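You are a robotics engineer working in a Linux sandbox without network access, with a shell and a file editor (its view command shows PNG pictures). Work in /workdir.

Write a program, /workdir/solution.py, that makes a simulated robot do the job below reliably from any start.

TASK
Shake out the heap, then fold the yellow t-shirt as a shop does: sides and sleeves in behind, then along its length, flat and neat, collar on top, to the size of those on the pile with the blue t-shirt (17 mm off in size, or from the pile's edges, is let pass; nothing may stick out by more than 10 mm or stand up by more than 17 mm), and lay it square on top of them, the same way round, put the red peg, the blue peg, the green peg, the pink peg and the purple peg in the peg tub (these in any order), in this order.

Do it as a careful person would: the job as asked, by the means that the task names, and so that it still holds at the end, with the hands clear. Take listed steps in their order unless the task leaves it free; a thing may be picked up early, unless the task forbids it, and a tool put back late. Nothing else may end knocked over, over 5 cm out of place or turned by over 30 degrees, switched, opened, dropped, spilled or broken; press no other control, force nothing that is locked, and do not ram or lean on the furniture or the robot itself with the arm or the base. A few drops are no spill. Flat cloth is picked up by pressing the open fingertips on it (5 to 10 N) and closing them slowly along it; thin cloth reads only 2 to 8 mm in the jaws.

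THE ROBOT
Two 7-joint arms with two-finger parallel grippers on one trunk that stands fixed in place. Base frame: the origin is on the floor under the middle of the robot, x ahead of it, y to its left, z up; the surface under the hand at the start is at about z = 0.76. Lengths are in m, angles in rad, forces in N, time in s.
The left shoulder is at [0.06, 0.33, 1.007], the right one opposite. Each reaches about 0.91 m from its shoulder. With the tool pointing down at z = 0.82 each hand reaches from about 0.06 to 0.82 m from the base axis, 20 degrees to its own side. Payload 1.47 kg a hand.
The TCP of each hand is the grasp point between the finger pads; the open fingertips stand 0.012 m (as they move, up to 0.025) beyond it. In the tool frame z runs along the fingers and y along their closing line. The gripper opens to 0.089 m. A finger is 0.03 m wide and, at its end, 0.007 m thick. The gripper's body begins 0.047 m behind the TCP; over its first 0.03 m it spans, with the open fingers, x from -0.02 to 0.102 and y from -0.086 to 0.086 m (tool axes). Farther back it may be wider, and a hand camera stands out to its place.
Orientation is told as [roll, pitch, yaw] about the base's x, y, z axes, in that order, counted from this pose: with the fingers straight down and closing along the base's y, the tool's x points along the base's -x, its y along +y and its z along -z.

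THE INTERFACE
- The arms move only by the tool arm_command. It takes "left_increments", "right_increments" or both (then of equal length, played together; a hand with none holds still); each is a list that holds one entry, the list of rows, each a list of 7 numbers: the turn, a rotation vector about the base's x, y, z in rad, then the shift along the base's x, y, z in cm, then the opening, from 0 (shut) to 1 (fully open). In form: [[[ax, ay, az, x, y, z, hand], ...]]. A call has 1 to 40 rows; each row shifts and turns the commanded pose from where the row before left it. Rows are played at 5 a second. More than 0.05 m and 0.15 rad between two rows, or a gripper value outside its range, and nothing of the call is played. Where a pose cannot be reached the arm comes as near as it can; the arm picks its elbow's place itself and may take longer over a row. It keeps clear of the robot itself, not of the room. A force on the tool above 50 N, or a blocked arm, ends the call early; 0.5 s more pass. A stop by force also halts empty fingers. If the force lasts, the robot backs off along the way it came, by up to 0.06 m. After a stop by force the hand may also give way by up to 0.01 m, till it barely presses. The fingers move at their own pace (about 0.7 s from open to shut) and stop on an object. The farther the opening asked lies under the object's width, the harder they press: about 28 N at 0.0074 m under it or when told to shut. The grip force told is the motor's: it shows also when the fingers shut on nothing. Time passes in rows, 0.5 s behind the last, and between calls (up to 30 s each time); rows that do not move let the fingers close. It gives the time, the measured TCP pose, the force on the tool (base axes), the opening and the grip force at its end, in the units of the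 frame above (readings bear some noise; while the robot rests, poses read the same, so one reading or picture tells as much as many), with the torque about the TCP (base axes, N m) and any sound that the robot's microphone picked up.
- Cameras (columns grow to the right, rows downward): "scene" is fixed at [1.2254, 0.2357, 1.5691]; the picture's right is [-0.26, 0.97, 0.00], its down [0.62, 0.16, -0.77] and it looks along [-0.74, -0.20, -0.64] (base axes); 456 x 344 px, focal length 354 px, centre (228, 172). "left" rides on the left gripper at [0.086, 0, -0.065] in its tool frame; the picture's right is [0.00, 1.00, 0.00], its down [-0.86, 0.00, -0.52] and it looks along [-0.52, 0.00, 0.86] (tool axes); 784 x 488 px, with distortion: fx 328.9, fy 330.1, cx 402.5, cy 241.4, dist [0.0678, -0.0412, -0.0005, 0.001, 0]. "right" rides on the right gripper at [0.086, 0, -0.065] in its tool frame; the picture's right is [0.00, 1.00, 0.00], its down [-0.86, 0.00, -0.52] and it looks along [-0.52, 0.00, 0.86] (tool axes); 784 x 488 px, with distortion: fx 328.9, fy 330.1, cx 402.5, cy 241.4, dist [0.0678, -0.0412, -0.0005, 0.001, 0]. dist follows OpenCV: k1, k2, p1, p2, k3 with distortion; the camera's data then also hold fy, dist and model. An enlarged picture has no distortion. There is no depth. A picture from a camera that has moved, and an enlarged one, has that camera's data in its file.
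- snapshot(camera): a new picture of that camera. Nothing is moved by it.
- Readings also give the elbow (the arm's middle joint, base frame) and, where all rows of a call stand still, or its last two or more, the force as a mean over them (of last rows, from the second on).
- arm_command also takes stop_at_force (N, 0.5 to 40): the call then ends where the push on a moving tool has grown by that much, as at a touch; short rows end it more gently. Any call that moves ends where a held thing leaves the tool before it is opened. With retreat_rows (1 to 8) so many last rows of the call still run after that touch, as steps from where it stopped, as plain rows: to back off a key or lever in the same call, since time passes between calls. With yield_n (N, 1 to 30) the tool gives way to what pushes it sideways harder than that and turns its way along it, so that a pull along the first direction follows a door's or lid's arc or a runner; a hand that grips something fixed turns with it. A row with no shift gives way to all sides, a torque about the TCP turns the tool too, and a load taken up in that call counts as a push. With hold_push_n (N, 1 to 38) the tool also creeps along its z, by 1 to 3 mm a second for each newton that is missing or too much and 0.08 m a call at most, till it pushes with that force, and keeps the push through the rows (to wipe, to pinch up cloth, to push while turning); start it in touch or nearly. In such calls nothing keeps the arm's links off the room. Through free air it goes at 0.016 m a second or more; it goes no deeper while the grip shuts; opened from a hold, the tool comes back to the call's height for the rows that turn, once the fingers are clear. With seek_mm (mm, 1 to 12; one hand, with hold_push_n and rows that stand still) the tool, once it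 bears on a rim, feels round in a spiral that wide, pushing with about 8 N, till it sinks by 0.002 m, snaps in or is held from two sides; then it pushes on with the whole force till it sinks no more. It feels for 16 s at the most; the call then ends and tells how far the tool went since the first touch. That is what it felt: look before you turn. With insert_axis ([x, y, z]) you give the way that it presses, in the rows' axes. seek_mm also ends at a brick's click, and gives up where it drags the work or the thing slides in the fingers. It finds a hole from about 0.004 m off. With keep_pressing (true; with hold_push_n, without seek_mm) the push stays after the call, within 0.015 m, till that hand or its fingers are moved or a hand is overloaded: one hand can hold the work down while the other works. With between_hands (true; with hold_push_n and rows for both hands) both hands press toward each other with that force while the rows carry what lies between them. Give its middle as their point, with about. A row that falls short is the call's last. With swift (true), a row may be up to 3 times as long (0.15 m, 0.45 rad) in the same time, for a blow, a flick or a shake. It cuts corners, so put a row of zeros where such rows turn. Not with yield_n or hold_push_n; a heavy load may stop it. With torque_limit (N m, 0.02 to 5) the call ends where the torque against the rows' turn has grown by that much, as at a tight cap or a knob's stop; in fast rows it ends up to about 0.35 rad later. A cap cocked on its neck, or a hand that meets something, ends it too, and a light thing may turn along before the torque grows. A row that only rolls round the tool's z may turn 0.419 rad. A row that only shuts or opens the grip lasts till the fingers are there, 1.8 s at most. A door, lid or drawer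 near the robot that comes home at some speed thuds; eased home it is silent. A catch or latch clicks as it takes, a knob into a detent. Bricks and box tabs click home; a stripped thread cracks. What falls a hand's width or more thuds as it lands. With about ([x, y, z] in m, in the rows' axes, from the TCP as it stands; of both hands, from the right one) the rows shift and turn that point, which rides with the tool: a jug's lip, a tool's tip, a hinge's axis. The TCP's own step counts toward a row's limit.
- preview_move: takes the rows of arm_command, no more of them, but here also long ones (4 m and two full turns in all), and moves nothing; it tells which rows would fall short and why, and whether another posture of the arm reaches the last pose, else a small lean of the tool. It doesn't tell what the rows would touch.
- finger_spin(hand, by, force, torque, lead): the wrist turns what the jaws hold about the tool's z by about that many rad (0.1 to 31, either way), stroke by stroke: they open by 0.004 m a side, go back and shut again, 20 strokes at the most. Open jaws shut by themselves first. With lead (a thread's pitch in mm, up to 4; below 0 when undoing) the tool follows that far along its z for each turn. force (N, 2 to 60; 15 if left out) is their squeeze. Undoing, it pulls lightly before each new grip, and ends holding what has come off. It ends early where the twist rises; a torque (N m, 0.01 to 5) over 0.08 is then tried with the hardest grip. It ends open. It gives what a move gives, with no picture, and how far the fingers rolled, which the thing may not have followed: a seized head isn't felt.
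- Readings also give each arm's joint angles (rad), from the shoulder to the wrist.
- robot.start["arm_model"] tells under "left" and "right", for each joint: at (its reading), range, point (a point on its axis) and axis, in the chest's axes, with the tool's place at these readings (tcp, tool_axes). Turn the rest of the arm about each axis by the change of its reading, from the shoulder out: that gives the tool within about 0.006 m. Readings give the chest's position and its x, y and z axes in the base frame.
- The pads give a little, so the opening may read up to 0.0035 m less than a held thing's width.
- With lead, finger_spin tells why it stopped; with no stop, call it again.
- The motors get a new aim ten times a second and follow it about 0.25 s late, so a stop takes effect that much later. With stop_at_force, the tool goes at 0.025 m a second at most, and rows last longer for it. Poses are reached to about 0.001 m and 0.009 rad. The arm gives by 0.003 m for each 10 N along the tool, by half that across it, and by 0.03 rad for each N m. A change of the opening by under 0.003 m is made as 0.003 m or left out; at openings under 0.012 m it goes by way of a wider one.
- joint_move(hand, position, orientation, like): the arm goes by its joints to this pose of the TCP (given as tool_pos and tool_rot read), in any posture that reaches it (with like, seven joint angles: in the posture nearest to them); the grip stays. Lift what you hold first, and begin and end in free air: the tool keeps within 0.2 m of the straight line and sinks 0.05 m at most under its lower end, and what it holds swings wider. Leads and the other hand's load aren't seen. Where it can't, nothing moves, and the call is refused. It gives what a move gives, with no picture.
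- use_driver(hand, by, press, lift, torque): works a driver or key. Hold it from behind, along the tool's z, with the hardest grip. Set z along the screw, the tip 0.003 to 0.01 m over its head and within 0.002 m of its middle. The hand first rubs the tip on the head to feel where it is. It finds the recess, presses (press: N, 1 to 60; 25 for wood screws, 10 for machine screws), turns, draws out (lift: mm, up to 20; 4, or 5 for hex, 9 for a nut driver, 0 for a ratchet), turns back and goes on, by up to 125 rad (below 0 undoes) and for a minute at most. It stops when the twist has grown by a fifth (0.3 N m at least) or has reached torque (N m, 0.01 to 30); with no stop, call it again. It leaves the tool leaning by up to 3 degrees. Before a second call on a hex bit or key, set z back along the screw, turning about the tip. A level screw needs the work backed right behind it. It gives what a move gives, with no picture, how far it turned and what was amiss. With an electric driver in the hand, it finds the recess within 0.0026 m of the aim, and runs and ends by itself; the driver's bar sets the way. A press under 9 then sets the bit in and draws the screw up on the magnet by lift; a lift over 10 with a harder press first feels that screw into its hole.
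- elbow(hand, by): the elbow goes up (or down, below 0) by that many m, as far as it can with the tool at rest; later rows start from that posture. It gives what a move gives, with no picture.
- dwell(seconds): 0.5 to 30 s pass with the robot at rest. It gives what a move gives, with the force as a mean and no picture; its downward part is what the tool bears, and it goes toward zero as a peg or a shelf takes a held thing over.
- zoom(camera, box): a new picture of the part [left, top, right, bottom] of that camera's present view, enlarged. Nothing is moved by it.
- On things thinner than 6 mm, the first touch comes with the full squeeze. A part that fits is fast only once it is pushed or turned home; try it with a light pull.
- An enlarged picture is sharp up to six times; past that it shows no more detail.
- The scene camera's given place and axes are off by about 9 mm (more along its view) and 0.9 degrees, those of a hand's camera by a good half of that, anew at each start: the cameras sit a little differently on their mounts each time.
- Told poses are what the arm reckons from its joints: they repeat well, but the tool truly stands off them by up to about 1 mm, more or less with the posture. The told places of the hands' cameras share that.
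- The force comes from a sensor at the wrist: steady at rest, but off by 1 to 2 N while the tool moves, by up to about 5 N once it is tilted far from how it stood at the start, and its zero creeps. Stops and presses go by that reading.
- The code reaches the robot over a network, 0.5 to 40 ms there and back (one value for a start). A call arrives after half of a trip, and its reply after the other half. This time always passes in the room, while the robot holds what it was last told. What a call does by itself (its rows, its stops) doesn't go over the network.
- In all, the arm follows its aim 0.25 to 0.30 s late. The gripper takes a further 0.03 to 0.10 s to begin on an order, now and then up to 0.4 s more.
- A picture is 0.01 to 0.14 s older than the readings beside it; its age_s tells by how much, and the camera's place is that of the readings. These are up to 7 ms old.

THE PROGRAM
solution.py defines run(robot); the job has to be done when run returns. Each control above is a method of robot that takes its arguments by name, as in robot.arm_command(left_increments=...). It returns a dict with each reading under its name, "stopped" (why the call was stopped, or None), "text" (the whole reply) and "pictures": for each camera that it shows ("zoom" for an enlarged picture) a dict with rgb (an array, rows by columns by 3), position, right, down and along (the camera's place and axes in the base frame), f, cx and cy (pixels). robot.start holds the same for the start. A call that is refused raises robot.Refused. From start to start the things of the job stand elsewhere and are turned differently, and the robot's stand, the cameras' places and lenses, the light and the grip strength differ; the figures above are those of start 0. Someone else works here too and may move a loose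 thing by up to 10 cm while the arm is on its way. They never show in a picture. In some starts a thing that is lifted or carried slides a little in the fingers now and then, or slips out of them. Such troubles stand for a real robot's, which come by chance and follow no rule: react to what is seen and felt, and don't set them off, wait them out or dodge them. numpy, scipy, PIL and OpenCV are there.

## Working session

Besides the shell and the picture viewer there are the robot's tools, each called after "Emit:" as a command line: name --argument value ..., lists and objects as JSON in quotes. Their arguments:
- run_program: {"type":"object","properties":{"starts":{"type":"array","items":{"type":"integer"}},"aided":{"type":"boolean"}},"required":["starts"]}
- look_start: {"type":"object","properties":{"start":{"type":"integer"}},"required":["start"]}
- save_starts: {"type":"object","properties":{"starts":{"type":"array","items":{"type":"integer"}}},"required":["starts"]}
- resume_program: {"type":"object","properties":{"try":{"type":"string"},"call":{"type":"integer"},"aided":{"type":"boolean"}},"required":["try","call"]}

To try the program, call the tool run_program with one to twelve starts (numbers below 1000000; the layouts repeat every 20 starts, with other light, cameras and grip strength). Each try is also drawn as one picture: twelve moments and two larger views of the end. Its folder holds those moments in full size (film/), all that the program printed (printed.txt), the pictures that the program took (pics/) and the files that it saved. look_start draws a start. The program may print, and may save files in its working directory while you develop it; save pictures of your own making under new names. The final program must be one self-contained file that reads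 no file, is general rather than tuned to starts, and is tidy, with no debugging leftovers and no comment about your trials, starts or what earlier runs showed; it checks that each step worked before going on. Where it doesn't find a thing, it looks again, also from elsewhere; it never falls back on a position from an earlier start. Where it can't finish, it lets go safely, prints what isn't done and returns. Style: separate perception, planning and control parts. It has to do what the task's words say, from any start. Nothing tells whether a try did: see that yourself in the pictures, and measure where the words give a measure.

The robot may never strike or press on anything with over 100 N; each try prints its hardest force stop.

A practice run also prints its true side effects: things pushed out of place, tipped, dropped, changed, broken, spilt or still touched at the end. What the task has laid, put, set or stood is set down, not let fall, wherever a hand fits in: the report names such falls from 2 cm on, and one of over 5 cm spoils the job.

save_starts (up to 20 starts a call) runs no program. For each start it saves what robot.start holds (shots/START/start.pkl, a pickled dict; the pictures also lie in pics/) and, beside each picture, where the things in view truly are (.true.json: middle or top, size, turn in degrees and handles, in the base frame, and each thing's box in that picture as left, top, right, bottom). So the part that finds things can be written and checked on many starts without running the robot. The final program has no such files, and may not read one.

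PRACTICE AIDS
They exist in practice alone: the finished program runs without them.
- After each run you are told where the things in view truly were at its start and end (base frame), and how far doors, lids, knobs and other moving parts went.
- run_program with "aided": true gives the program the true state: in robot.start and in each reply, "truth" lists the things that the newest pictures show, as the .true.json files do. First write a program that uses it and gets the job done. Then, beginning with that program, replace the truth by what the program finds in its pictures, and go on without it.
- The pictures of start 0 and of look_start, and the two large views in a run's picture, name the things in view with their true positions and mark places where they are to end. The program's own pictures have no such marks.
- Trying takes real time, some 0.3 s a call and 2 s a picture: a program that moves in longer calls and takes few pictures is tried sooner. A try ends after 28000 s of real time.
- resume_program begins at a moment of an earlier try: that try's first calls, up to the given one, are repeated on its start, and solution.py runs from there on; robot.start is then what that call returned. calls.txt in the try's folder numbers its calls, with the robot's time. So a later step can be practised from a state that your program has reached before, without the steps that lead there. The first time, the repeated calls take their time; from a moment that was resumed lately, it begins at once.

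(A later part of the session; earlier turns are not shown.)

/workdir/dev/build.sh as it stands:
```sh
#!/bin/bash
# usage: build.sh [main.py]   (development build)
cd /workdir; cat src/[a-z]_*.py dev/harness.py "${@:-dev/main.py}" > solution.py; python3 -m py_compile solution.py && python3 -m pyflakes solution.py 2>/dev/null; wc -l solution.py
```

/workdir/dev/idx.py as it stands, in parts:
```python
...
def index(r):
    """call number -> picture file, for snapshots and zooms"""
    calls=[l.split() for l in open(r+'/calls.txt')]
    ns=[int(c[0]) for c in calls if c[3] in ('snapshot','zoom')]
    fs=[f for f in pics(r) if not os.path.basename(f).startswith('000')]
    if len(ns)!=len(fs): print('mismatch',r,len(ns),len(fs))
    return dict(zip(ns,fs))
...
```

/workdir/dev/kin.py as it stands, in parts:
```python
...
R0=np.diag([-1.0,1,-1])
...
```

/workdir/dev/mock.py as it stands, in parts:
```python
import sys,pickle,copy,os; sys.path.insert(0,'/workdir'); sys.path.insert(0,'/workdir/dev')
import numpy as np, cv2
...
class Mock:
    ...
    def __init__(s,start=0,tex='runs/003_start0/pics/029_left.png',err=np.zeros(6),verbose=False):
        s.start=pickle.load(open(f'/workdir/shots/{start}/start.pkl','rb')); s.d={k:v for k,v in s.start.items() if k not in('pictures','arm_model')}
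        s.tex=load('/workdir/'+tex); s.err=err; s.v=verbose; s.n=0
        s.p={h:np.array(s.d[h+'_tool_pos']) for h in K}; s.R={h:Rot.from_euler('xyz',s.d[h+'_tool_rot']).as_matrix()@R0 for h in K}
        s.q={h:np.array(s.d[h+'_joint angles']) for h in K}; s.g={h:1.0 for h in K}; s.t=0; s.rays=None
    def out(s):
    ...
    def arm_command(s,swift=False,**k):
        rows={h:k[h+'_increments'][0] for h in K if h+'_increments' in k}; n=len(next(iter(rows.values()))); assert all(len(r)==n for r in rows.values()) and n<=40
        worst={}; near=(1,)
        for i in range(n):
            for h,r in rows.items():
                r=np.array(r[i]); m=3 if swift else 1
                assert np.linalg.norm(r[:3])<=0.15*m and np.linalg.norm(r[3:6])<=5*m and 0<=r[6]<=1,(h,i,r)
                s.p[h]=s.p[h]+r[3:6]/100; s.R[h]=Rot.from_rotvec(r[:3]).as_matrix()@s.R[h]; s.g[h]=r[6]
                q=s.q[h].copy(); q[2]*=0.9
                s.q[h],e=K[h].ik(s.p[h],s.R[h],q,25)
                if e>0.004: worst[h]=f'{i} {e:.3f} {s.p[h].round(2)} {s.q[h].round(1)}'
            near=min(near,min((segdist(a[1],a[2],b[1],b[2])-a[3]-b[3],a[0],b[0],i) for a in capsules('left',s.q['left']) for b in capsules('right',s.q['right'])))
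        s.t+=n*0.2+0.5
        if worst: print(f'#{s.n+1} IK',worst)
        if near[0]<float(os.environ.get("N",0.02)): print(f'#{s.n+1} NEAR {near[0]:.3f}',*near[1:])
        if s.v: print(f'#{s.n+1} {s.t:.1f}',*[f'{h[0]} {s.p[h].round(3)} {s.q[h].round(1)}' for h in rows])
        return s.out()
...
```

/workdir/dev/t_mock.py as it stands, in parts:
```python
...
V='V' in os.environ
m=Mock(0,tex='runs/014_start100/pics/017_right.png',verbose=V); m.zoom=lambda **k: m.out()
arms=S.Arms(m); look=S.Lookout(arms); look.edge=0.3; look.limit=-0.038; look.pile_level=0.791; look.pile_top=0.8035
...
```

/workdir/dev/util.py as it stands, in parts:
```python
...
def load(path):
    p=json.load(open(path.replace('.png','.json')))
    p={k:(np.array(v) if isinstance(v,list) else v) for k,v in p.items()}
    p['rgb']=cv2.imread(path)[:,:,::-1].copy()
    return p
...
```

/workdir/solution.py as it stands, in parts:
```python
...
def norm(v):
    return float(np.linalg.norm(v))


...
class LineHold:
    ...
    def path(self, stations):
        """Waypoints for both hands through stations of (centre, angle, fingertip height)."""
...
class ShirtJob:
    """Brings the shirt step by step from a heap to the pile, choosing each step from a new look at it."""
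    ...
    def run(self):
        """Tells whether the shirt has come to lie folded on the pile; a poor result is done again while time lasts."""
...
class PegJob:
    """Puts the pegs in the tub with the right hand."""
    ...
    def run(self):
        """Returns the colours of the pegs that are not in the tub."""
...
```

Emit:
run_program --starts '[210,211,212,213,214,215,216,217,218,219,220,221]' --aided false

```text
start 210: the program ran to its end; ended at 436 s after 221 calls; force stops 0; side effects: none; picture: runs/024_start210/film.png
truly, at the start (base frame, m): yellow t-shirt middle [0.513, 0.439, 0.792], its own corners (two of the hem, then the upper outer ends) [[0.434, 0.435, 0.761], [0.506, 0.443, 0.761], [0.562, 0.341, 0.761], [0.458, 0.516, 0.761]], the middle of its top edge [0.597, 0.416, 0.765], 20% lying open; red peg middle [0.638, -0.215, 0.774], turned 91.0 degrees; peg tub top [0.694, -0.371, 0.764], turned -90.0 degrees; blue peg middle [0.667, -0.108, 0.774], turned 84.0 degrees; green peg middle [0.688, -0.217, 0.774], turned 90.0 degrees; pink peg middle [0.717, -0.11, 0.774], turned 86.0 degrees; purple peg middle [0.738, -0.218, 0.774], turned 92.0 degrees; folded blue t-shirt middle [0.451, -0.205, 0.791], turned -92.0 degrees; folded white t-shirt middle [0.461, -0.204, 0.77], turned -95.0 degrees; lid middle [0.65, -0.505, 0.997], turned 90.0 degrees; little wooden board middle [0.69, -0.163, 0.764], turned -2.0 degrees; orange flask middle [0.65, -0.505, 0.884], turned 90.0 degrees; peg tub middle [0.694, -0.371, 0.785], turned -90.0 degrees
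truly, at the end (base frame, m): yellow t-shirt middle [0.434, -0.208, 0.814], its own corners (two of the hem, then the upper outer ends) [[0.526, -0.14, 0.803], [0.492, -0.285, 0.811], [0.506, -0.205, 0.807], [0.466, -0.242, 0.812]], the middle of its top edge [0.55, -0.205, 0.803], 29% lying open; red peg middle [0.661, -0.37, 0.77], turned 88.0 degrees; peg tub top [0.694, -0.371, 0.764], turned -90.0 degrees; blue peg middle [0.723, -0.368, 0.77], turned 90.0 degrees; green peg middle [0.696, -0.37, 0.77], turned 90.0 degrees; pink peg middle [0.676, -0.37, 0.772], turned 86.0 degrees; purple peg middle [0.706, -0.369, 0.782], turned 90.0 degrees; folded blue t-shirt middle [0.451, -0.205, 0.791], turned -92.0 degrees; folded white t-shirt middle [0.461, -0.204, 0.77], turned -95.0 degrees; lid middle [0.65, -0.505, 0.997], turned 90.0 degrees

start 211: the program ran to its end; ended at 1316 s after 520 calls; force stops 0; side effects: none; picture: runs/024_start211/film.png
truly, at the start (base frame, m): yellow t-shirt middle [0.507, 0.421, 0.792], its own corners (two of the hem, then the upper outer ends) [[0.586, 0.425, 0.761], [0.514, 0.417, 0.761], [0.458, 0.519, 0.761], [0.562, 0.344, 0.761]], the middle of its top edge [0.423, 0.444, 0.765], 20% lying open; red peg middle [0.638, -0.21, 0.774], turned 92.0 degrees; peg tub top [0.693, -0.361, 0.764], turned -74.0 degrees; blue peg middle [0.664, -0.102, 0.774], turned 85.0 degrees; green peg middle [0.688, -0.211, 0.774], turned 91.0 degrees; pink peg middle [0.714, -0.103, 0.774], turned 87.0 degrees; purple peg middle [0.738, -0.211, 0.774], turned 93.0 degrees; lid middle [0.65, -0.505, 0.997], turned 90.0 degrees; lid middle [0.68, -0.635, 0.985], turned 90.0 degrees; orange flask middle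 [0.65, -0.505, 0.884], turned 90.0 degrees; drinking bottle middle [0.68, -0.635, 0.876], turned 90.0 degrees
truly, at the end (base frame, m): yellow t-shirt middle [0.43, -0.206, 0.813], its own corners (two of the hem, then the upper outer ends) [[0.51, -0.17, 0.81], [0.499, -0.248, 0.813], [0.501, -0.18, 0.816], [0.493, -0.243, 0.813]], the middle of its top edge [0.525, -0.216, 0.806], 28% lying open; red peg middle [0.661, -0.371, 0.77], turned 107.0 degrees; peg tub top [0.693, -0.361, 0.764], turned -74.0 degrees; blue peg middle [0.722, -0.352, 0.77], turned 106.0 degrees; green peg middle [0.695, -0.36, 0.77], turned 106.0 degrees; pink peg middle [0.675, -0.366, 0.772], turned 107.0 degrees; purple peg middle [0.707, -0.355, 0.78], turned 105.0 degrees; folded blue t-shirt middle [0.445, -0.206, 0.791], turned -92.0 degrees; folded white t-shirt middle [0.455, -0.205, 0.77], turned -95.0 degrees; lid middle [0.65, -0.505, 0.997], turned 90.0 degrees
Looking again, since the right hand missed the low end

start 212: the program ran to its end; ended at 458 s after 222 calls; force stops 0; side effects: none; picture: runs/024_start212/film.png
truly, at the start (base frame, m): yellow t-shirt middle [0.507, 0.421, 0.792], its own corners (two of the hem, then the upper outer ends) [[0.586, 0.425, 0.761], [0.514, 0.417, 0.761], [0.458, 0.519, 0.761], [0.562, 0.344, 0.761]], the middle of its top edge [0.423, 0.444, 0.765], 20% lying open; red peg middle [0.631, -0.217, 0.774], turned 94.0 degrees; peg tub top [0.696, -0.381, 0.764], turned -96.0 degrees; blue peg middle [0.655, -0.109, 0.774], turned 87.0 degrees; green peg middle [0.681, -0.216, 0.774], turned 93.0 degrees; pink peg middle [0.705, -0.108, 0.774], turned 89.0 degrees; purple peg middle [0.731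, -0.216, 0.774], turned 95.0 degrees; lid middle [0.65, -0.505, 0.997], turned 90.0 degrees; lid middle [0.68, -0.635, 0.985], turned 90.0 degrees; orange flask middle [0.65, -0.505, 0.884], turned 90.0 degrees; drinking bottle middle [0.68, -0.635, 0.876], turned 90.0 degrees; folded blue t-shirt middle [0.436, -0.199, 0.791], turned -89.0 degrees
truly, at the end (base frame, m): yellow t-shirt middle [0.416, -0.202, 0.814], its own corners (two of the hem, then the upper outer ends) [[0.508, -0.152, 0.803], [0.479, -0.253, 0.809], [0.466, -0.21, 0.819], [0.465, -0.203, 0.816]], the middle of its top edge [0.532, -0.196, 0.803], 28% lying open; red peg middle [0.662, -0.377, 0.77], turned 85.0 degrees; peg tub top [0.696, -0.381, 0.764], turned -96.0 degrees; blue peg middle [0.731, -0.384, 0.77], turned 84.0 degrees; green peg middle [0.696, -0.38, 0.77], turned 85.0 degrees; pink peg middle [0.676, -0.377, 0.772], turned 86.0 degrees; purple peg middle [0.717, -0.382, 0.772], turned 83.0 degrees; folded blue t-shirt middle [0.436, -0.199, 0.791], turned -89.0 degrees; folded white t-shirt middle [0.446, -0.195, 0.77], turned -92.0 degrees; lid middle [0.65, -0.505, 0.997], turned 90.0 degrees

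start 213: the program ran to its end; ended at 515 s after 251 calls; force stops 0; side effects: none; picture: runs/024_start213/film.png
truly, at the start (base frame, m): yellow t-shirt middle [0.513, 0.439, 0.792], its own corners (two of the hem, then the upper outer ends) [[0.434, 0.435, 0.761], [0.506, 0.443, 0.761], [0.562, 0.341, 0.761], [0.458, 0.516, 0.761]], the middle of its top edge [0.597, 0.416, 0.765], 20% lying open; red peg middle [0.628, -0.219, 0.774], turned 93.0 degrees; peg tub top [0.696, -0.356, 0.764], turned -86.0 degrees; blue peg middle [0.653, -0.111, 0.774], turned 86.0 degrees; green peg middle [0.678, -0.219, 0.774], turned 92.0 degrees; pink peg middle [0.703, -0.111, 0.774], turned 88.0 degrees; purple peg middle [0.728, -0.219, 0.774], turned 94.0 degrees; lid middle [0.65, -0.505, 0.997], turned 90.0 degrees; lid middle [0.68, -0.635, 0.985], turned 90.0 degrees; orange flask middle [0.65, -0.505, 0.884], turned 90.0 degrees; drinking bottle middle [0.68, -0.635, 0.876], turned 90.0 degrees; folded blue t-shirt middle [0.446, -0.185, 0.791], turned -88.0 degrees; folded white t-shirt middle [0.456, -0.181, 0.77], turned -91.0 degrees
truly, at the end (base frame, m): yellow t-shirt middle [0.426, -0.179, 0.813], its own corners (two of the hem, then the upper outer ends) [[0.517, -0.134, 0.807], [0.499, -0.217, 0.806], [0.479, -0.149, 0.813], [0.467, -0.196, 0.813]], the middle of its top edge [0.543, -0.181, 0.803], 29% lying open; red peg middle [0.662, -0.358, 0.77], turned 96.0 degrees; peg tub top [0.696, -0.356, 0.764], turned -86.0 degrees; blue peg middle [0.724, -0.35, 0.77], turned 95.0 degrees; green peg middle [0.697, -0.353, 0.77], turned 95.0 degrees; pink peg middle [0.676, -0.355, 0.772], turned 97.0 degrees; purple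 peg middle [0.708, -0.353, 0.782], turned 94.0 degrees; folded blue t-shirt middle [0.446, -0.185, 0.791], turned -88.0 degrees; folded white t-shirt middle [0.456, -0.181, 0.77], turned -91.0 degrees; lid middle [0.65, -0.505, 0.997], turned 90.0 degrees

start 214: the program ran to its end; ended at 1095 s after 456 calls; force stops 0; side effects: none; picture: runs/024_start214/film.png
truly, at the start (base frame, m): yellow t-shirt middle [0.407, 0.421, 0.792], its own corners (two of the hem, then the upper outer ends) [[0.486, 0.425, 0.761], [0.414, 0.417, 0.761], [0.357, 0.519, 0.761], [0.462, 0.344, 0.761]], the middle of its top edge [0.322, 0.444, 0.765], 20% lying open; red peg middle [0.528, -0.219, 0.774], turned 93.0 degrees; peg tub top [0.587, -0.382, 0.764], turned -87.0 degrees; blue peg middle [0.553, -0.111, 0.774], turned 86.0 degrees; green peg middle [0.578, -0.219, 0.774], turned 92.0 degrees; pink peg middle [0.603, -0.111, 0.774], turned 88.0 degrees; purple peg middle [0.628, -0.219, 0.774], turned 94.0 degrees; folded blue t-shirt middle [0.338, -0.227, 0.791], turned -88.0 degrees; folded white t-shirt middle [0.349, -0.222, 0.77], turned -90.0 degrees; lid middle [0.55, -0.505, 0.997], turned 90.0 degrees; little wooden board middle [0.578, -0.165, 0.764], turned 0.0 degrees; orange flask middle [0.55, -0.505, 0.884], turned 90.0 degrees; peg tub middle [0.587, -0.382, 0.785], turned -87.0 degrees
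truly, at the end (base frame, m): yellow t-shirt middle [0.312, -0.232, 0.814], its own corners (two of the hem, then the upper outer ends) [[0.379, -0.144, 0.806], [0.375, -0.291, 0.804], [0.368, -0.196, 0.813], [0.372, -0.253, 0.807]], the middle of its top edge [0.434, -0.234, 0.803], 29% lying open; red peg middle [0.548, -0.381, 0.77], turned 92.0 degrees; peg tub top [0.587, -0.382, 0.764], turned -87.0 degrees; blue peg middle [0.618, -0.379, 0.77], turned 95.0 degrees; green peg middle [0.583, -0.381, 0.77], turned 93.0 degrees; pink peg middle [0.564, -0.382, 0.772], turned 92.0 degrees; purple peg middle [0.603, -0.38, 0.772], turned 94.0 degrees; folded blue t-shirt middle [0.327, -0.228, 0.791], turned -88.0 degrees; folded white t-shirt middle [0.337, -0.224, 0.77], turned -91.0 degrees; lid middle [0.55, -0.505, 0.997], turned 90.0 degrees

start 215: the program ran to its end; ended at 2005 s after 762 calls; force stops 0; side effects: none; picture: runs/024_start215/film.png
truly, at the start (base frame, m): yellow t-shirt middle [0.513, 0.439, 0.792], its own corners (two of the hem, then the upper outer ends) [[0.434, 0.435, 0.761], [0.506, 0.443, 0.761], [0.562, 0.341, 0.761], [0.458, 0.516, 0.761]], the middle of its top edge [0.597, 0.416, 0.765], 20% lying open; red peg middle [0.636, -0.214, 0.774], turned 93.0 degrees; peg tub top [0.703, -0.358, 0.764], turned -96.0 degrees; blue peg middle [0.662, -0.106, 0.774], turned 86.0 degrees; green peg middle [0.686, -0.214, 0.774], turned 92.0 degrees; pink peg middle [0.712, -0.106, 0.774], turned 88.0 degrees; purple peg middle [0.736, -0.214, 0.774], turned 94.0 degrees; folded blue t-shirt middle [0.452, -0.21, 0.791], turned -89.0 degrees; folded white t-shirt middle [0.462, -0.206, 0.77],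 turned -92.0 degrees; lid middle [0.65, -0.505, 0.997], turned 90.0 degrees; little wooden board middle [0.686, -0.16, 0.764], turned 0.0 degrees; orange flask middle [0.65, -0.505, 0.884], turned 90.0 degrees; peg tub middle [0.703, -0.358, 0.785], turned -96.0 degrees
truly, at the end (base frame, m): yellow t-shirt middle [0.659, 0.205, 0.77], its own corners (two of the hem, then the upper outer ends) [[0.597, -0.025, 0.762], [0.482, 0.072, 0.762], [0.616, 0.372, 0.761], [0.721, 0.243, 0.766]], the middle of its top edge [0.763, 0.34, 0.778], 61% lying open; red peg middle [0.671, -0.35, 0.77], turned 81.0 degrees; peg tub top [0.703, -0.358, 0.764], turned -96.0 degrees; blue peg middle [0.732, -0.357, 0.77], turned 83.0 degrees; green peg middle [0.706, -0.355, 0.77], turned 83.0 degrees; pink peg middle [0.685, -0.353, 0.772], turned 82.0 degrees; purple peg middle [0.716, -0.358, 0.782], turned 82.0 degrees; folded blue t-shirt middle [0.452, -0.21, 0.791], turned -89.0 degrees; folded white t-shirt middle [0.462, -0.206, 0.77], turned -92.0 degrees; lid middle [0.65, -0.505, 0.997], turned 90.0 degrees
Not done: the t-shirt does not lie neatly folded on the pile

start 216: the program ran to its end; ended at 772 s after 348 calls; force stops 0; side effects: none; picture: runs/024_start216/film.png
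truly, at the start (base frame, m): yellow t-shirt middle [0.513, 0.439, 0.792], its own corners (two of the hem, then the upper outer ends) [[0.434, 0.435, 0.761], [0.506, 0.443, 0.761], [0.562, 0.341, 0.761], [0.458, 0.516, 0.761]], the middle of its top edge [0.597, 0.416, 0.765], 20% lying open; red peg middle [0.628, -0.219, 0.774], turned 93.0 degrees; peg tub top [0.688, -0.369, 0.764], turned -97.0 degrees; blue peg middle [0.653, -0.111, 0.774], turned 86.0 degrees; green peg middle [0.678, -0.219, 0.774], turned 92.0 degrees; pink peg middle [0.703, -0.111, 0.774], turned 88.0 degrees; purple peg middle [0.728, -0.219, 0.774], turned 94.0 degrees; lid middle [0.65, -0.505, 0.997], turned 90.0 degrees; lid middle [0.68, -0.635, 0.985], turned 90.0 degrees; orange flask middle [0.65, -0.505, 0.884], turned 90.0 degrees; drinking bottle middle [0.68, -0.635, 0.876], turned 90.0 degrees
truly, at the end (base frame, m): yellow t-shirt middle [0.432, -0.203, 0.813], its own corners (two of the hem, then the upper outer ends) [[0.516, -0.142, 0.807], [0.48, -0.284, 0.814], [0.49, -0.211, 0.821], [0.466, -0.198, 0.806]], the middle of its top edge [0.547, -0.201, 0.803], 30% lying open; red peg middle [0.656, -0.363, 0.77], turned 82.0 degrees; peg tub top [0.689, -0.369, 0.764], turned -97.0 degrees; blue peg middle [0.72, -0.37, 0.77], turned 84.0 degrees; green peg middle [0.691, -0.368, 0.77], turned 84.0 degrees; pink peg middle [0.67, -0.365, 0.772], turned 83.0 degrees; purple peg middle [0.704, -0.368, 0.779], turned 83.0 degrees; folded blue t-shirt middle [0.443, -0.205, 0.791], turned -93.0 degrees; folded white t-shirt middle [0.453, -0.205, 0.77], turned -95.0 degrees; lid middle [0.65, -0.505, 0.997], turned 90.0 degrees

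start 217: the program ran to its end; ended at 483 s after 225 calls; force stops 0; side effects: none; picture: runs/024_start217/film.png
truly, at the start (base frame, m): yellow t-shirt middle [0.513, 0.439, 0.792], its own corners (two of the hem, then the upper outer ends) [[0.434, 0.435, 0.761], [0.506, 0.443, 0.761], [0.562, 0.341, 0.761], [0.458, 0.516, 0.761]], the middle of its top edge [0.597, 0.416, 0.765], 20% lying open; red peg middle [0.628, -0.219, 0.774], turned 93.0 degrees; peg tub top [0.679, -0.382, 0.764], turned -95.0 degrees; blue peg middle [0.653, -0.111, 0.774], turned 86.0 degrees; green peg middle [0.678, -0.219, 0.774], turned 92.0 degrees; pink peg middle [0.703, -0.111, 0.774], turned 88.0 degrees; purple peg middle [0.728, -0.219, 0.774], turned 94.0 degrees; lid middle [0.65, -0.505, 0.997], turned 90.0 degrees; folded blue t-shirt middle [0.444, -0.203, 0.791], turned -86.0 degrees; folded white t-shirt middle [0.456, -0.196, 0.77], turned -88.0 degrees; orange flask middle [0.65, -0.505, 0.884], turned 90.0 degrees; peg tub middle [0.679, -0.382, 0.785], turned -95.0 degrees; little wooden board middle [0.678, -0.165, 0.764], turned 0.0 degrees; lid middle [0.68, -0.635, 0.985], turned 90.0 degrees; drinking bottle middle [0.68, -0.635, 0.876], turned 90.0 degrees
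truly, at the end (base frame, m): yellow t-shirt middle [0.428, -0.201, 0.813], its own corners (two of the hem, then the upper outer ends) [[0.509, -0.108, 0.803], [0.512, -0.248, 0.811], [0.488, -0.16, 0.812], [0.483, -0.245, 0.811]], the middle of its top edge [0.544, -0.183, 0.803], 28% lying open; red peg middle [0.647, -0.379, 0.77], turned 85.0 degrees; peg tub top [0.679, -0.382, 0.764], turned -95.0 degrees; blue peg middle [0.71, -0.382, 0.77], turned 85.0 degrees; green peg middle [0.681, -0.381, 0.77], turned 85.0 degrees; pink peg middle [0.661, -0.38, 0.772], turned 86.0 degrees; purple peg middle [0.695, -0.383, 0.779], turned 84.0 degrees; folded blue t-shirt middle [0.444, -0.203, 0.791], turned -86.0 degrees; folded white t-shirt middle [0.456, -0.196, 0.77], turned -88.0 degrees; lid middle [0.65, -0.505, 0.997], turned 90.0 degrees

start 218: the program ran to its end; ended at 1854 s after 728 calls; force stops 0; side effects: none; picture: runs/024_start218/film.png
truly, at the start (base frame, m): yellow t-shirt middle [0.513, 0.439, 0.792], its own corners (two of the hem, then the upper outer ends) [[0.434, 0.435, 0.761], [0.506, 0.443, 0.761], [0.562, 0.341, 0.761], [0.458, 0.516, 0.761]], the middle of its top edge [0.597, 0.416, 0.765], 20% lying open; red peg middle [0.633, -0.204, 0.774], turned 94.0 degrees; peg tub top [0.696, -0.357, 0.764], turned -88.0 degrees; blue peg middle [0.655, -0.096, 0.774], turned 87.0 degrees; green peg middle [0.683, -0.203, 0.774], turned 93.0 degrees; pink peg middle [0.705, -0.095, 0.774], turned 89.0 degrees; purple peg middle [0.733, -0.202, 0.774], turned 95.0 degrees; folded blue t-shirt middle [0.44, -0.206, 0.791], turned -88.0 degrees; folded white t-shirt middle [0.45, -0.202, 0.77], turned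 -90.0 degrees; lid middle [0.65, -0.505, 0.997], turned 90.0 degrees; little wooden board middle [0.682, -0.149, 0.764], turned 1.0 degrees; orange flask middle [0.65, -0.505, 0.884], turned 90.0 degrees; peg tub middle [0.696, -0.357, 0.785], turned -88.0 degrees
truly, at the end (base frame, m): yellow t-shirt middle [0.425, -0.208, 0.813], its own corners (two of the hem, then the upper outer ends) [[0.498, -0.154, 0.803], [0.504, -0.267, 0.811], [0.489, -0.184, 0.806], [0.484, -0.245, 0.819]], the middle of its top edge [0.548, -0.195, 0.803], 30% lying open; red peg middle [0.664, -0.358, 0.77], turned 91.0 degrees; peg tub top [0.696, -0.357, 0.764], turned -88.0 degrees; blue peg middle [0.727, -0.355, 0.77], turned 92.0 degrees; green peg middle [0.699, -0.355, 0.77], turned 92.0 degrees; pink peg middle [0.679, -0.359, 0.772], turned 93.0 degrees; purple peg middle [0.712, -0.356, 0.779], turned 91.0 degrees; folded blue t-shirt middle [0.44, -0.206, 0.791], turned -88.0 degrees; folded white t-shirt middle [0.45, -0.202, 0.77], turned -90.0 degrees; lid middle [0.65, -0.505, 0.997], turned 90.0 degrees

start 219: the program ran to its end; ended at 496 s after 237 calls; force stops 0; side effects: none; picture: runs/024_start219/film.png
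truly, at the start (base frame, m): yellow t-shirt middle [0.507, 0.421, 0.792], its own corners (two of the hem, then the upper outer ends) [[0.586, 0.425, 0.761], [0.514, 0.417, 0.761], [0.457, 0.519, 0.761], [0.562, 0.344, 0.761]], the middle of its top edge [0.422, 0.444, 0.765], 20% lying open; red peg middle [0.628, -0.219, 0.774], turned 93.0 degrees; peg tub top [0.688, -0.375, 0.764], turned -75.0 degrees; blue peg middle [0.653, -0.111, 0.774], turned 86.0 degrees; green peg middle [0.678, -0.219, 0.774], turned 92.0 degrees; pink peg middle [0.703, -0.111, 0.774], turned 88.0 degrees; purple peg middle [0.728, -0.219, 0.774], turned 94.0 degrees; folded blue t-shirt middle [0.445, -0.228, 0.791], turned -90.0 degrees; folded white t-shirt middle [0.455, -0.225, 0.77], turned -92.0 degrees
truly, at the end (base frame, m): yellow t-shirt middle [0.426, -0.225, 0.814], its own corners (two of the hem, then the upper outer ends) [[0.503, -0.176, 0.812], [0.517, -0.288, 0.806], [0.471, -0.189, 0.808], [0.464, -0.256, 0.82]], the middle of its top edge [0.547, -0.222, 0.803], 29% lying open; red peg middle [0.655, -0.381, 0.77], turned 103.0 degrees; peg tub top [0.688, -0.375, 0.764], turned -75.0 degrees; blue peg middle [0.718, -0.365, 0.77], turned 105.0 degrees; green peg middle [0.691, -0.373, 0.77], turned 105.0 degrees; pink peg middle [0.67, -0.378, 0.772], turned 105.0 degrees; purple peg middle [0.703, -0.369, 0.779], turned 104.0 degrees; folded blue t-shirt middle [0.445, -0.228, 0.791], turned -90.0 degrees; folded white t-shirt middle [0.455, -0.225, 0.77], turned -92.0 degrees; lid middle [0.65, -0.505, 0.997], turned 90.0 degrees

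start 220: the program ran to its end; ended at 937 s after 411 calls; force stops 0; side effects: none; picture: runs/024_start220/film.png
truly, at the start (base frame, m): yellow t-shirt middle [0.507, 0.421, 0.792], its own corners (two of the hem, then the upper outer ends) [[0.586, 0.425, 0.761], [0.514, 0.417, 0.761], [0.457, 0.519, 0.761], [0.562, 0.344, 0.761]], the middle of its top edge [0.422, 0.444, 0.765], 20% lying open; red peg middle [0.628, -0.219, 0.774], turned 93.0 degrees; peg tub top [0.677, -0.352, 0.764], turned -91.0 degrees; blue peg middle [0.653, -0.111, 0.774], turned 86.0 degrees; green peg middle [0.678, -0.219, 0.774], turned 92.0 degrees; pink peg middle [0.703, -0.111, 0.774], turned 88.0 degrees; purple peg middle [0.728, -0.219, 0.774], turned 94.0 degrees; folded blue t-shirt middle [0.455, -0.226, 0.791], turned -89.0 degrees; folded white t-shirt middle [0.465, -0.222, 0.77], turned -91.0 degrees; little wooden board middle [0.678, -0.165, 0.764], turned 0.0 degrees; lid middle [0.65, -0.505, 0.997], turned 90.0 degrees; peg tub middle [0.677, -0.352, 0.785], turned -91.0 degrees; orange flask middle [0.65, -0.505, 0.884], turned 90.0 degrees
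truly, at the end (base frame, m): yellow t-shirt middle [0.439, -0.223, 0.813], its own corners (two of the hem, then the upper outer ends) [[0.515, -0.174, 0.811], [0.511, -0.294, 0.806], [0.497, -0.228, 0.807], [0.485, -0.22, 0.807]], the middle of its top edge [0.557, -0.201, 0.803], 30% lying open; red peg middle [0.646, -0.349, 0.77], turned 90.0 degrees; peg tub top [0.678, -0.352, 0.764], turned -91.0 degrees; blue peg middle [0.715, -0.352, 0.77], turned 89.0 degrees; green peg middle [0.681, -0.35, 0.77], turned 88.0 degrees; pink peg middle [0.663, -0.351, 0.772], turned 90.0 degrees; purple peg middle [0.701, -0.353, 0.772], turned 89.0 degrees; folded blue t-shirt middle [0.455, -0.226, 0.791], turned -89.0 degrees; folded white t-shirt middle [0.465, -0.222, 0.77], turned -91.0 degrees; lid middle [0.65, -0.505, 0.997], turned 90.0 degrees
Looking again, since the right hand missed the low end

start 221: the program ran to its end; ended at 440 s after 210 calls; force stops 0; side effects: none; picture: runs/024_start221/film.png
truly, at the start (base frame, m): yellow t-shirt middle [0.513, 0.439, 0.792], its own corners (two of the hem, then the upper outer ends) [[0.434, 0.435, 0.761], [0.506, 0.443, 0.761], [0.562, 0.341, 0.761], [0.458, 0.516, 0.761]], the middle of its top edge [0.597, 0.416, 0.765], 20% lying open; red peg middle [0.628, -0.219, 0.774], turned 93.0 degrees; peg tub top [0.687, -0.384, 0.764], turned -86.0 degrees; blue peg middle [0.653, -0.111, 0.774], turned 86.0 degrees; green peg middle [0.678, -0.219, 0.774], turned 92.0 degrees; pink peg middle [0.703, -0.111, 0.774], turned 88.0 degrees; purple peg middle [0.728, -0.219, 0.774], turned 94.0 degrees; folded blue t-shirt middle [0.444, -0.214, 0.791], turned -91.0 degrees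; folded white t-shirt middle [0.454, -0.213, 0.77], turned -94.0 degrees; lid middle [0.65, -0.505, 0.997], turned 90.0 degrees; little wooden board middle [0.678, -0.165, 0.764], turned 0.0 degrees; orange flask middle [0.65, -0.505, 0.884], turned 90.0 degrees; peg tub middle [0.687, -0.384, 0.785], turned -86.0 degrees
truly, at the end (base frame, m): yellow t-shirt middle [0.426, -0.215, 0.813], its own corners (two of the hem, then the upper outer ends) [[0.514, -0.172, 0.805], [0.492, -0.268, 0.812], [0.467, -0.173, 0.815], [0.468, -0.244, 0.818]], the middle of its top edge [0.542, -0.218, 0.803], 28% lying open; red peg middle [0.653, -0.385, 0.77], turned 92.0 degrees; peg tub top [0.687, -0.384, 0.764], turned -86.0 degrees; blue peg middle [0.718, -0.383, 0.77], turned 93.0 degrees; green peg middle [0.689, -0.384, 0.77], turned 93.0 degrees; pink peg middle [0.668, -0.384, 0.772], turned 93.0 degrees; purple peg middle [0.702, -0.381, 0.779], turned 92.0 degrees; folded blue t-shirt middle [0.444, -0.214, 0.791], turned -91.0 degrees; folded white t-shirt middle [0.454, -0.212, 0.77], turned -94.0 degrees; lid middle [0.65, -0.505, 0.997], turned 90.0 degrees
```

```bash
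cd /workdir; cat dev/states.py dev/vv.py dev/util.py | cut -c1-240; python3 - <<'E'
import glob,json
for f in sorted(glob.glob('runs/024_start210/pics/*.json'))[3:45]:
    d=json.load(open(f)); print(f.split('/')[-1],[round(x,3) for x in d['position']],end='; ')
E
```

```text
import sys; sys.path.insert(0,'/workdir')
from dev.idx import *
from dev.t_collar import *
def states(r):
    """(call, file, state text, following notes) of each look"""
    txt=[l for l in open(r+'/notes.txt') if '   . ' not in l and '   T ' not in l]
    out=[]
    for l in txt:
        m=re.match(r'#(\d+) \[[^\]]*\] +(.*)',l)
        if not m: continue
        if m.group(2).startswith('STATE'): out.append([int(m.group(1)),at(r,int(m.group(1))),m.group(2),[]])
        elif out: out[-1][3].append(m.group(2))
    return out
def edge_of(r): return float(marks(r,'SURVEY')[0][1].split()[1])
def kind(s):
    for l in s[3]:
        if l.startswith('HANG'): return 'shake'
        if l.startswith('TAKE'): return l.split()[1]
    return '-'
def nums(l): return [float(x) for x in re.findall(r'-?\d+\.\d*(?:e-?\d+)?',l)]
def thumb(r,s,k=0.42,y=(-0.12,0.56)):
    e=edge_of(r); c=cloth_of(s[1],e); im=draw(c); ex=''
    for l in s[3]:
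        if l.startswith('HANG'): cv2.circle(im,px(c,nums(l)[:2]),9,(255,0,0),3)
        if l.startswith('TAKE'):
            v=nums(l); cv2.circle(im,px(c,v[:2]),9,(255,0,0),3); cv2.circle(im,px(c,v[2:4]),9,(0,0,255),3)
        if l.startswith('length'): ex=' L%d'%(nums(l)[0]*1000)
    return fin(c,im,f"{r[-3:]}#{s[0]} {kind(s)}{ex}",k,y)
if __name__=='__main__':
    tag=sys.argv[1]; ims=[]; N=int(sys.argv[2])
    for r in runs(tag):
        if len(sys.argv)>3 and r[-3:] not in sys.argv[3:]: continue
        row=[]
        for s in states(r)[:N]:
            try: row.append(thumb(r,s,1900/N/680))
            except S.Trouble as e: print(e)
        ims+=row+[row[0]*0]*(N-len(row))
    save('/tmp/a.png',tile(ims,N,1950))
import sys; sys.path.insert(0,'/workdir')
from dev.show import *
def overviews(r,cam='left'): return [f for f in pics(r,cam) if load(f)['along'][2]<-0.97 and load(f)['position'][2]>1.05]
def crop(f,box=(130,60,456,344),k=2.0):
    im=load(f)['rgb'][box[1]:box[3],box[0]:box[2]]; return lab(cv2.resize(im,None,fx=k,fy=k,interpolation=cv2.INTER_CUBIC),os.path.basename(f)[:-4])
import json, pickle, numpy as np, cv2
def load(path):
    p=json.load(open(path.replace('.png','.json')))
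    p={k:(np.array(v) if isinstance(v,list) else v) for k,v in p.items()}
    p['rgb']=cv2.imread(path)[:,:,::-1].copy()
    return p
def project(pic,P):
    d=np.asarray(P,float)-pic['position']
    z=d@pic['along']; zz=np.where(z>1e-3,z,1e-3)
    x=d@pic['right']/zz; y=d@pic['down']/zz
    bad=z<=1e-3
    if pic.get('dist') is not None:
        k1,k2,p1,p2,k3=pic['dist']; r2=x*x+y*y
        bad=bad|(r2>2.3)
        s=1+k1*r2+k2*r2*r2+k3*r2**3
        x,y=x*s+2*p1*x*y+p2*(r2+2*x*x), y*s+p1*(r2+2*y*y)+2*p2*x*y
    u=pic['f']*x+pic['cx']; v=pic.get('fy',pic['f'])*y+pic['cy']
    return np.stack([np.where(bad,-1e4,u),np.where(bad,-1e4,v)],-1)
def ortho(pic,x0=0.15,x1=0.95,y0=-0.5,y1=0.9,res=0.001,z=0.76):
    # image: up=+x, left=+y
    xs=np.arange(x1,x0,-res); ys=np.arange(y1,y0,-res)
    X,Y=np.meshgrid(xs,ys,indexing='ij')
    uv=project(pic,np.stack([X,Y,np.full_like(X,z)],-1)).astype(np.float32)
    return cv2.remap(pic['rgb'],uv[...,0]-0.5,uv[...,1]-0.5,cv2.INTER_CUBIC)
def grid(im,x0,x1,y0,y1,res,step=0.1):
    im=np.ascontiguousarray(im)
    for x in np.arange(np.ceil(x0/step)*step,x1,step):
        for y in np.arange(np.ceil(y0/step)*step,y1,step):
            cv2.drawMarker(im,(int(round((y1-y)/res)),int(round((x1-x)/res))),(0,160,255),cv2.MARKER_CROSS,7,1)
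        cv2.putText(im,f'{x:.2f}',(0,int((x1-x)/res)+4),0,0.4,(255,0,0),1)
    for y in np.arange(np.ceil(y0/step)*step,y1,step):
        cv2.putText(im,f'{y:.2f}',(int((y1-y)/res)-14,12),0,0.4,(255,0,0),1)
    return im
def save(path,rgb): cv2.imwrite(path,np.ascontiguousarray(rgb[:,:,::-1]))
001_left.json [0.29, 0.111, 1.166]; 002_right.json [0.327, -0.209, 1.149]; 005_left.json [0.42, 0.299, 1.231]; 008_right.json [0.45, -0.279, 1.23]; 011_left.json [0.601, 0.219, 1.12]; 012_right.json [0.6, -0.17, 1.121]; 016_left.json [0.451, 0.201, 1.26]; 018_right.json [0.451, -0.199, 1.26]; 020_right.json [0.441, -0.219, 1.261]; 023_right.json [0.418, -0.263, 1.09]; 025_right.json [0.419, -0.143, 1.091]; 031_right.json [0.441, -0.219, 1.26]; 034_right.json [0.429, -0.204, 1.119]; 037_left.json [0.551, 0.399, 1.306]; 047_right.json [0.298, 0.033, 1.216]; 049_right.json [0.43, -0.013, 1.152]; 052_right.json [0.313, 0.033, 1.153]; 062_left.json [0.551, 0.185, 1.305]; 071_scene.json [1.143, 0.45, 1.581]; 079_left.json [0.552, 0.186, 1.305]; 091_left.json [0.549, 0.186, 1.304]; 101_left.json [0.551, 0.185, 1.305]; 108_scene.json [1.143, 0.45, 1.581]; 115_left.json [0.551, 0.186, 1.306]; 121_scene.json [1.143, 0.45, 1.581]; 128_left.json [0.551, 0.186, 1.306]; 138_left.json [0.551, 0.186, 1.304]; 147_left.json [0.55, 0.186, 1.306]; 149_right.json [0.441, -0.219, 1.26]; 151_right.json [0.429, -0.203, 1.122]; 177_right.json [0.39, -0.254, 1.12]; 179_right.json [0.391, -0.152, 1.121]; 181_right.json [0.431, -0.203, 1.12]; 186_right.json [0.601, -0.24, 1.21]; 188_right.json [0.64, -0.128, 0.948]; 194_right.json [0.694, -0.283, 0.98]; 200_right.json [0.693, -0.284, 0.978]; 202_right.json [0.678, -0.021, 0.948]; 208_right.json [0.694, -0.284, 0.98]; 214_right.json [0.693, -0.283, 0.978]; 216_right.json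 [0.69, -0.129, 0.946]; 222_right.json [0.694, -0.283, 0.98]; 
```

```bash
cd /workdir; cat > dev/replay.py <<'E'
"""rebuilds notes.txt of a clean run from its pictures (needs the dev build as solution.py)"""
import sys; sys.path.insert(0,'/workdir'); sys.path.insert(0,'/workdir/dev')
from dev.idx import *
import solution as S, pickle
from mock import Mock
from kin import K,R0
from scipy.spatial.transform import Rotation as Rot
class End(Exception): pass
class Replay(Mock):
    def __init__(s,r):
        super().__init__(0,'runs/014_start100/pics/017_right.png'); s.r=r; s.ix=index(r); s.k=0
        s.times={int(l.split()[0]):float(l.split()[1]) for l in open(r+'/calls.txt')}
        s.start=dict(s.start); s.start['pictures']={c:load(f'{r}/pics/000_{c}.png') for c in ('scene','left','right')}
    def arm_command(s,stop_at_force=None,**k):
        for h in K:
            for r in k.get(h+'_increments',[[]])[0]:
                r=np.array(r); s.p[h]=s.p[h]+r[3:6]/100; s.R[h]=Rot.from_rotvec(r[:3]).as_matrix()@s.R[h]; s.g[h]=r[6]
        return s.out()
    def out(s):
        s.t=s.times.get(s.k,0); o=super().out()
        for h in K: o[h+'_joint angles']=[0]*7
        return o
    def elbow(s,**k): return s.out()
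    def joint_move(s,hand,position,orientation,like):
        s.p[hand]=np.array(position); s.R[hand]=Rot.from_euler('xyz',orientation).as_matrix()@R0; return s.out()
    def snapshot(s,camera):
        c=s.p[camera]+s.R[camera]@[0.086,0,-0.065] if camera!='scene' else None
        for k in sorted(s.ix):
            if k>s.k and camera in os.path.basename(s.ix[k]):
                if camera=='right' and k>10 and np.linalg.norm(json.load(open(s.ix[k][:-3]+'json'))['position']-c)>0.025: continue
                if camera!='left' and k>20 and any(s.k<j<k and 'left' in os.path.basename(s.ix[j]) for j in s.ix): s.note('DESYNC',camera); continue
                s.k=k; o=s.out(); o['pictures']={camera:load(s.ix[k])}; return o
        raise End
    def note(s,*a):
        a=[np.round(x,4) if isinstance(x,(np.ndarray,float,np.floating)) else x for x in a]
        print(f"#{s.k} [{s.times.get(s.k,0):.0f}s r0]",*a,file=s.f)
def replay(r):
    m=Replay(r); m.f=open(r+'/notes.txt','w'); S.note=m.note; S.SHIRT_TIME=1900
    S.ShirtJob.take_low_end=lambda s: None; S.ShirtJob.shake_and_spread=lambda s: None; S.ShirtJob.tauten=lambda *a: None
    def stop(s): raise End
    S.PegJob.run=stop
    try: S.run(m)
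    except End: pass
    m.f.close()
if __name__=='__main__':
    for r in sys.argv[1:]: replay(os.path.abspath(r))
E
cp solution.py /tmp/clean.py; bash dev/build.sh; time (ls -d runs/024_* | xargs -P2 -n1 python3 dev/replay.py 2>&1 | tail -5); grep -c DESYNC runs/024_*/notes.txt | tr '\n' ' '; for r in runs/024_*; do echo; echo -n "${r: -3}: "; awk '/HANG/{printf "%s ", $NF=="off"?"OFF":"shake"} /TAKE/{printf "%s ", $5} /MISFIT/{printf "[%s %s] ", $5,$2}' $r/notes.txt; done
```

```text
1756 solution.py
runs/024_start210/notes.txt:0 runs/024_start211/notes.txt:0 runs/024_start212/notes.txt:0 runs/024_start213/notes.txt:0 runs/024_start214/notes.txt:0 runs/024_start215/notes.txt:0 runs/024_start216/notes.txt:0 runs/024_start217/notes.txt:0 runs/024_start218/notes.txt:0 runs/024_start219/notes.txt:0 runs/024_start220/notes.txt:0 runs/024_start221/notes.txt:0 
210: shake side first second side side first second stack [0.87 [334s] 
211: shake shake corner side side side first side first side side side side hem side side first side side first side side side first side side side first side side first side side first second stack [0.9979 [1211s] 
212: shake corner corner shake side first second stack [0.8177 [356s] 
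213: shake side first second side side first second side first first second stack [0.6672 [416s] 
214: shake shake shake shake shake hem side first second stack [1.3398 [465s] OFF corner side side first second side first first second side first first first first second stack [0.6597 [991s] 
215: shake side first second stack [2.1176 [220s] OFF shake side first second stack [2.5882 [472s] OFF side shake corner corner side side first second side side first side first second side side first second side first second side side first side first second side side first side first second side side first side side side side hem hem corner hem hem 
216: shake side first second stack [1.0129 [227s] OFF side side side shake shake side side first second stack [0.686 [666s] 
217: shake corner first side first side side first second stack [0.8638 [382s] 
218: shake side first second stack [1.0706 [224s] OFF corner side first second stack [1.3273 [466s] OFF corner shake hem hem shake shake corner corner shake shake corner corner side side side side shake side first second stack [1.0495 [1360s] OFF corner corner shake hem side side first second stack [0.8587 [1746s] 
219: shake shake shake corner side side first second stack [0.8303 [390s] 
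220: shake corner corner shake side side first second stack [1.5337 [396s] OFF shake shake shake corner side first second stack [0.8089 [828s] 
221: shake side first second side side first second stack [0.6994 [335s] 
real	2m3.852s
user	3m44.944s
sys	0m14.273s
```

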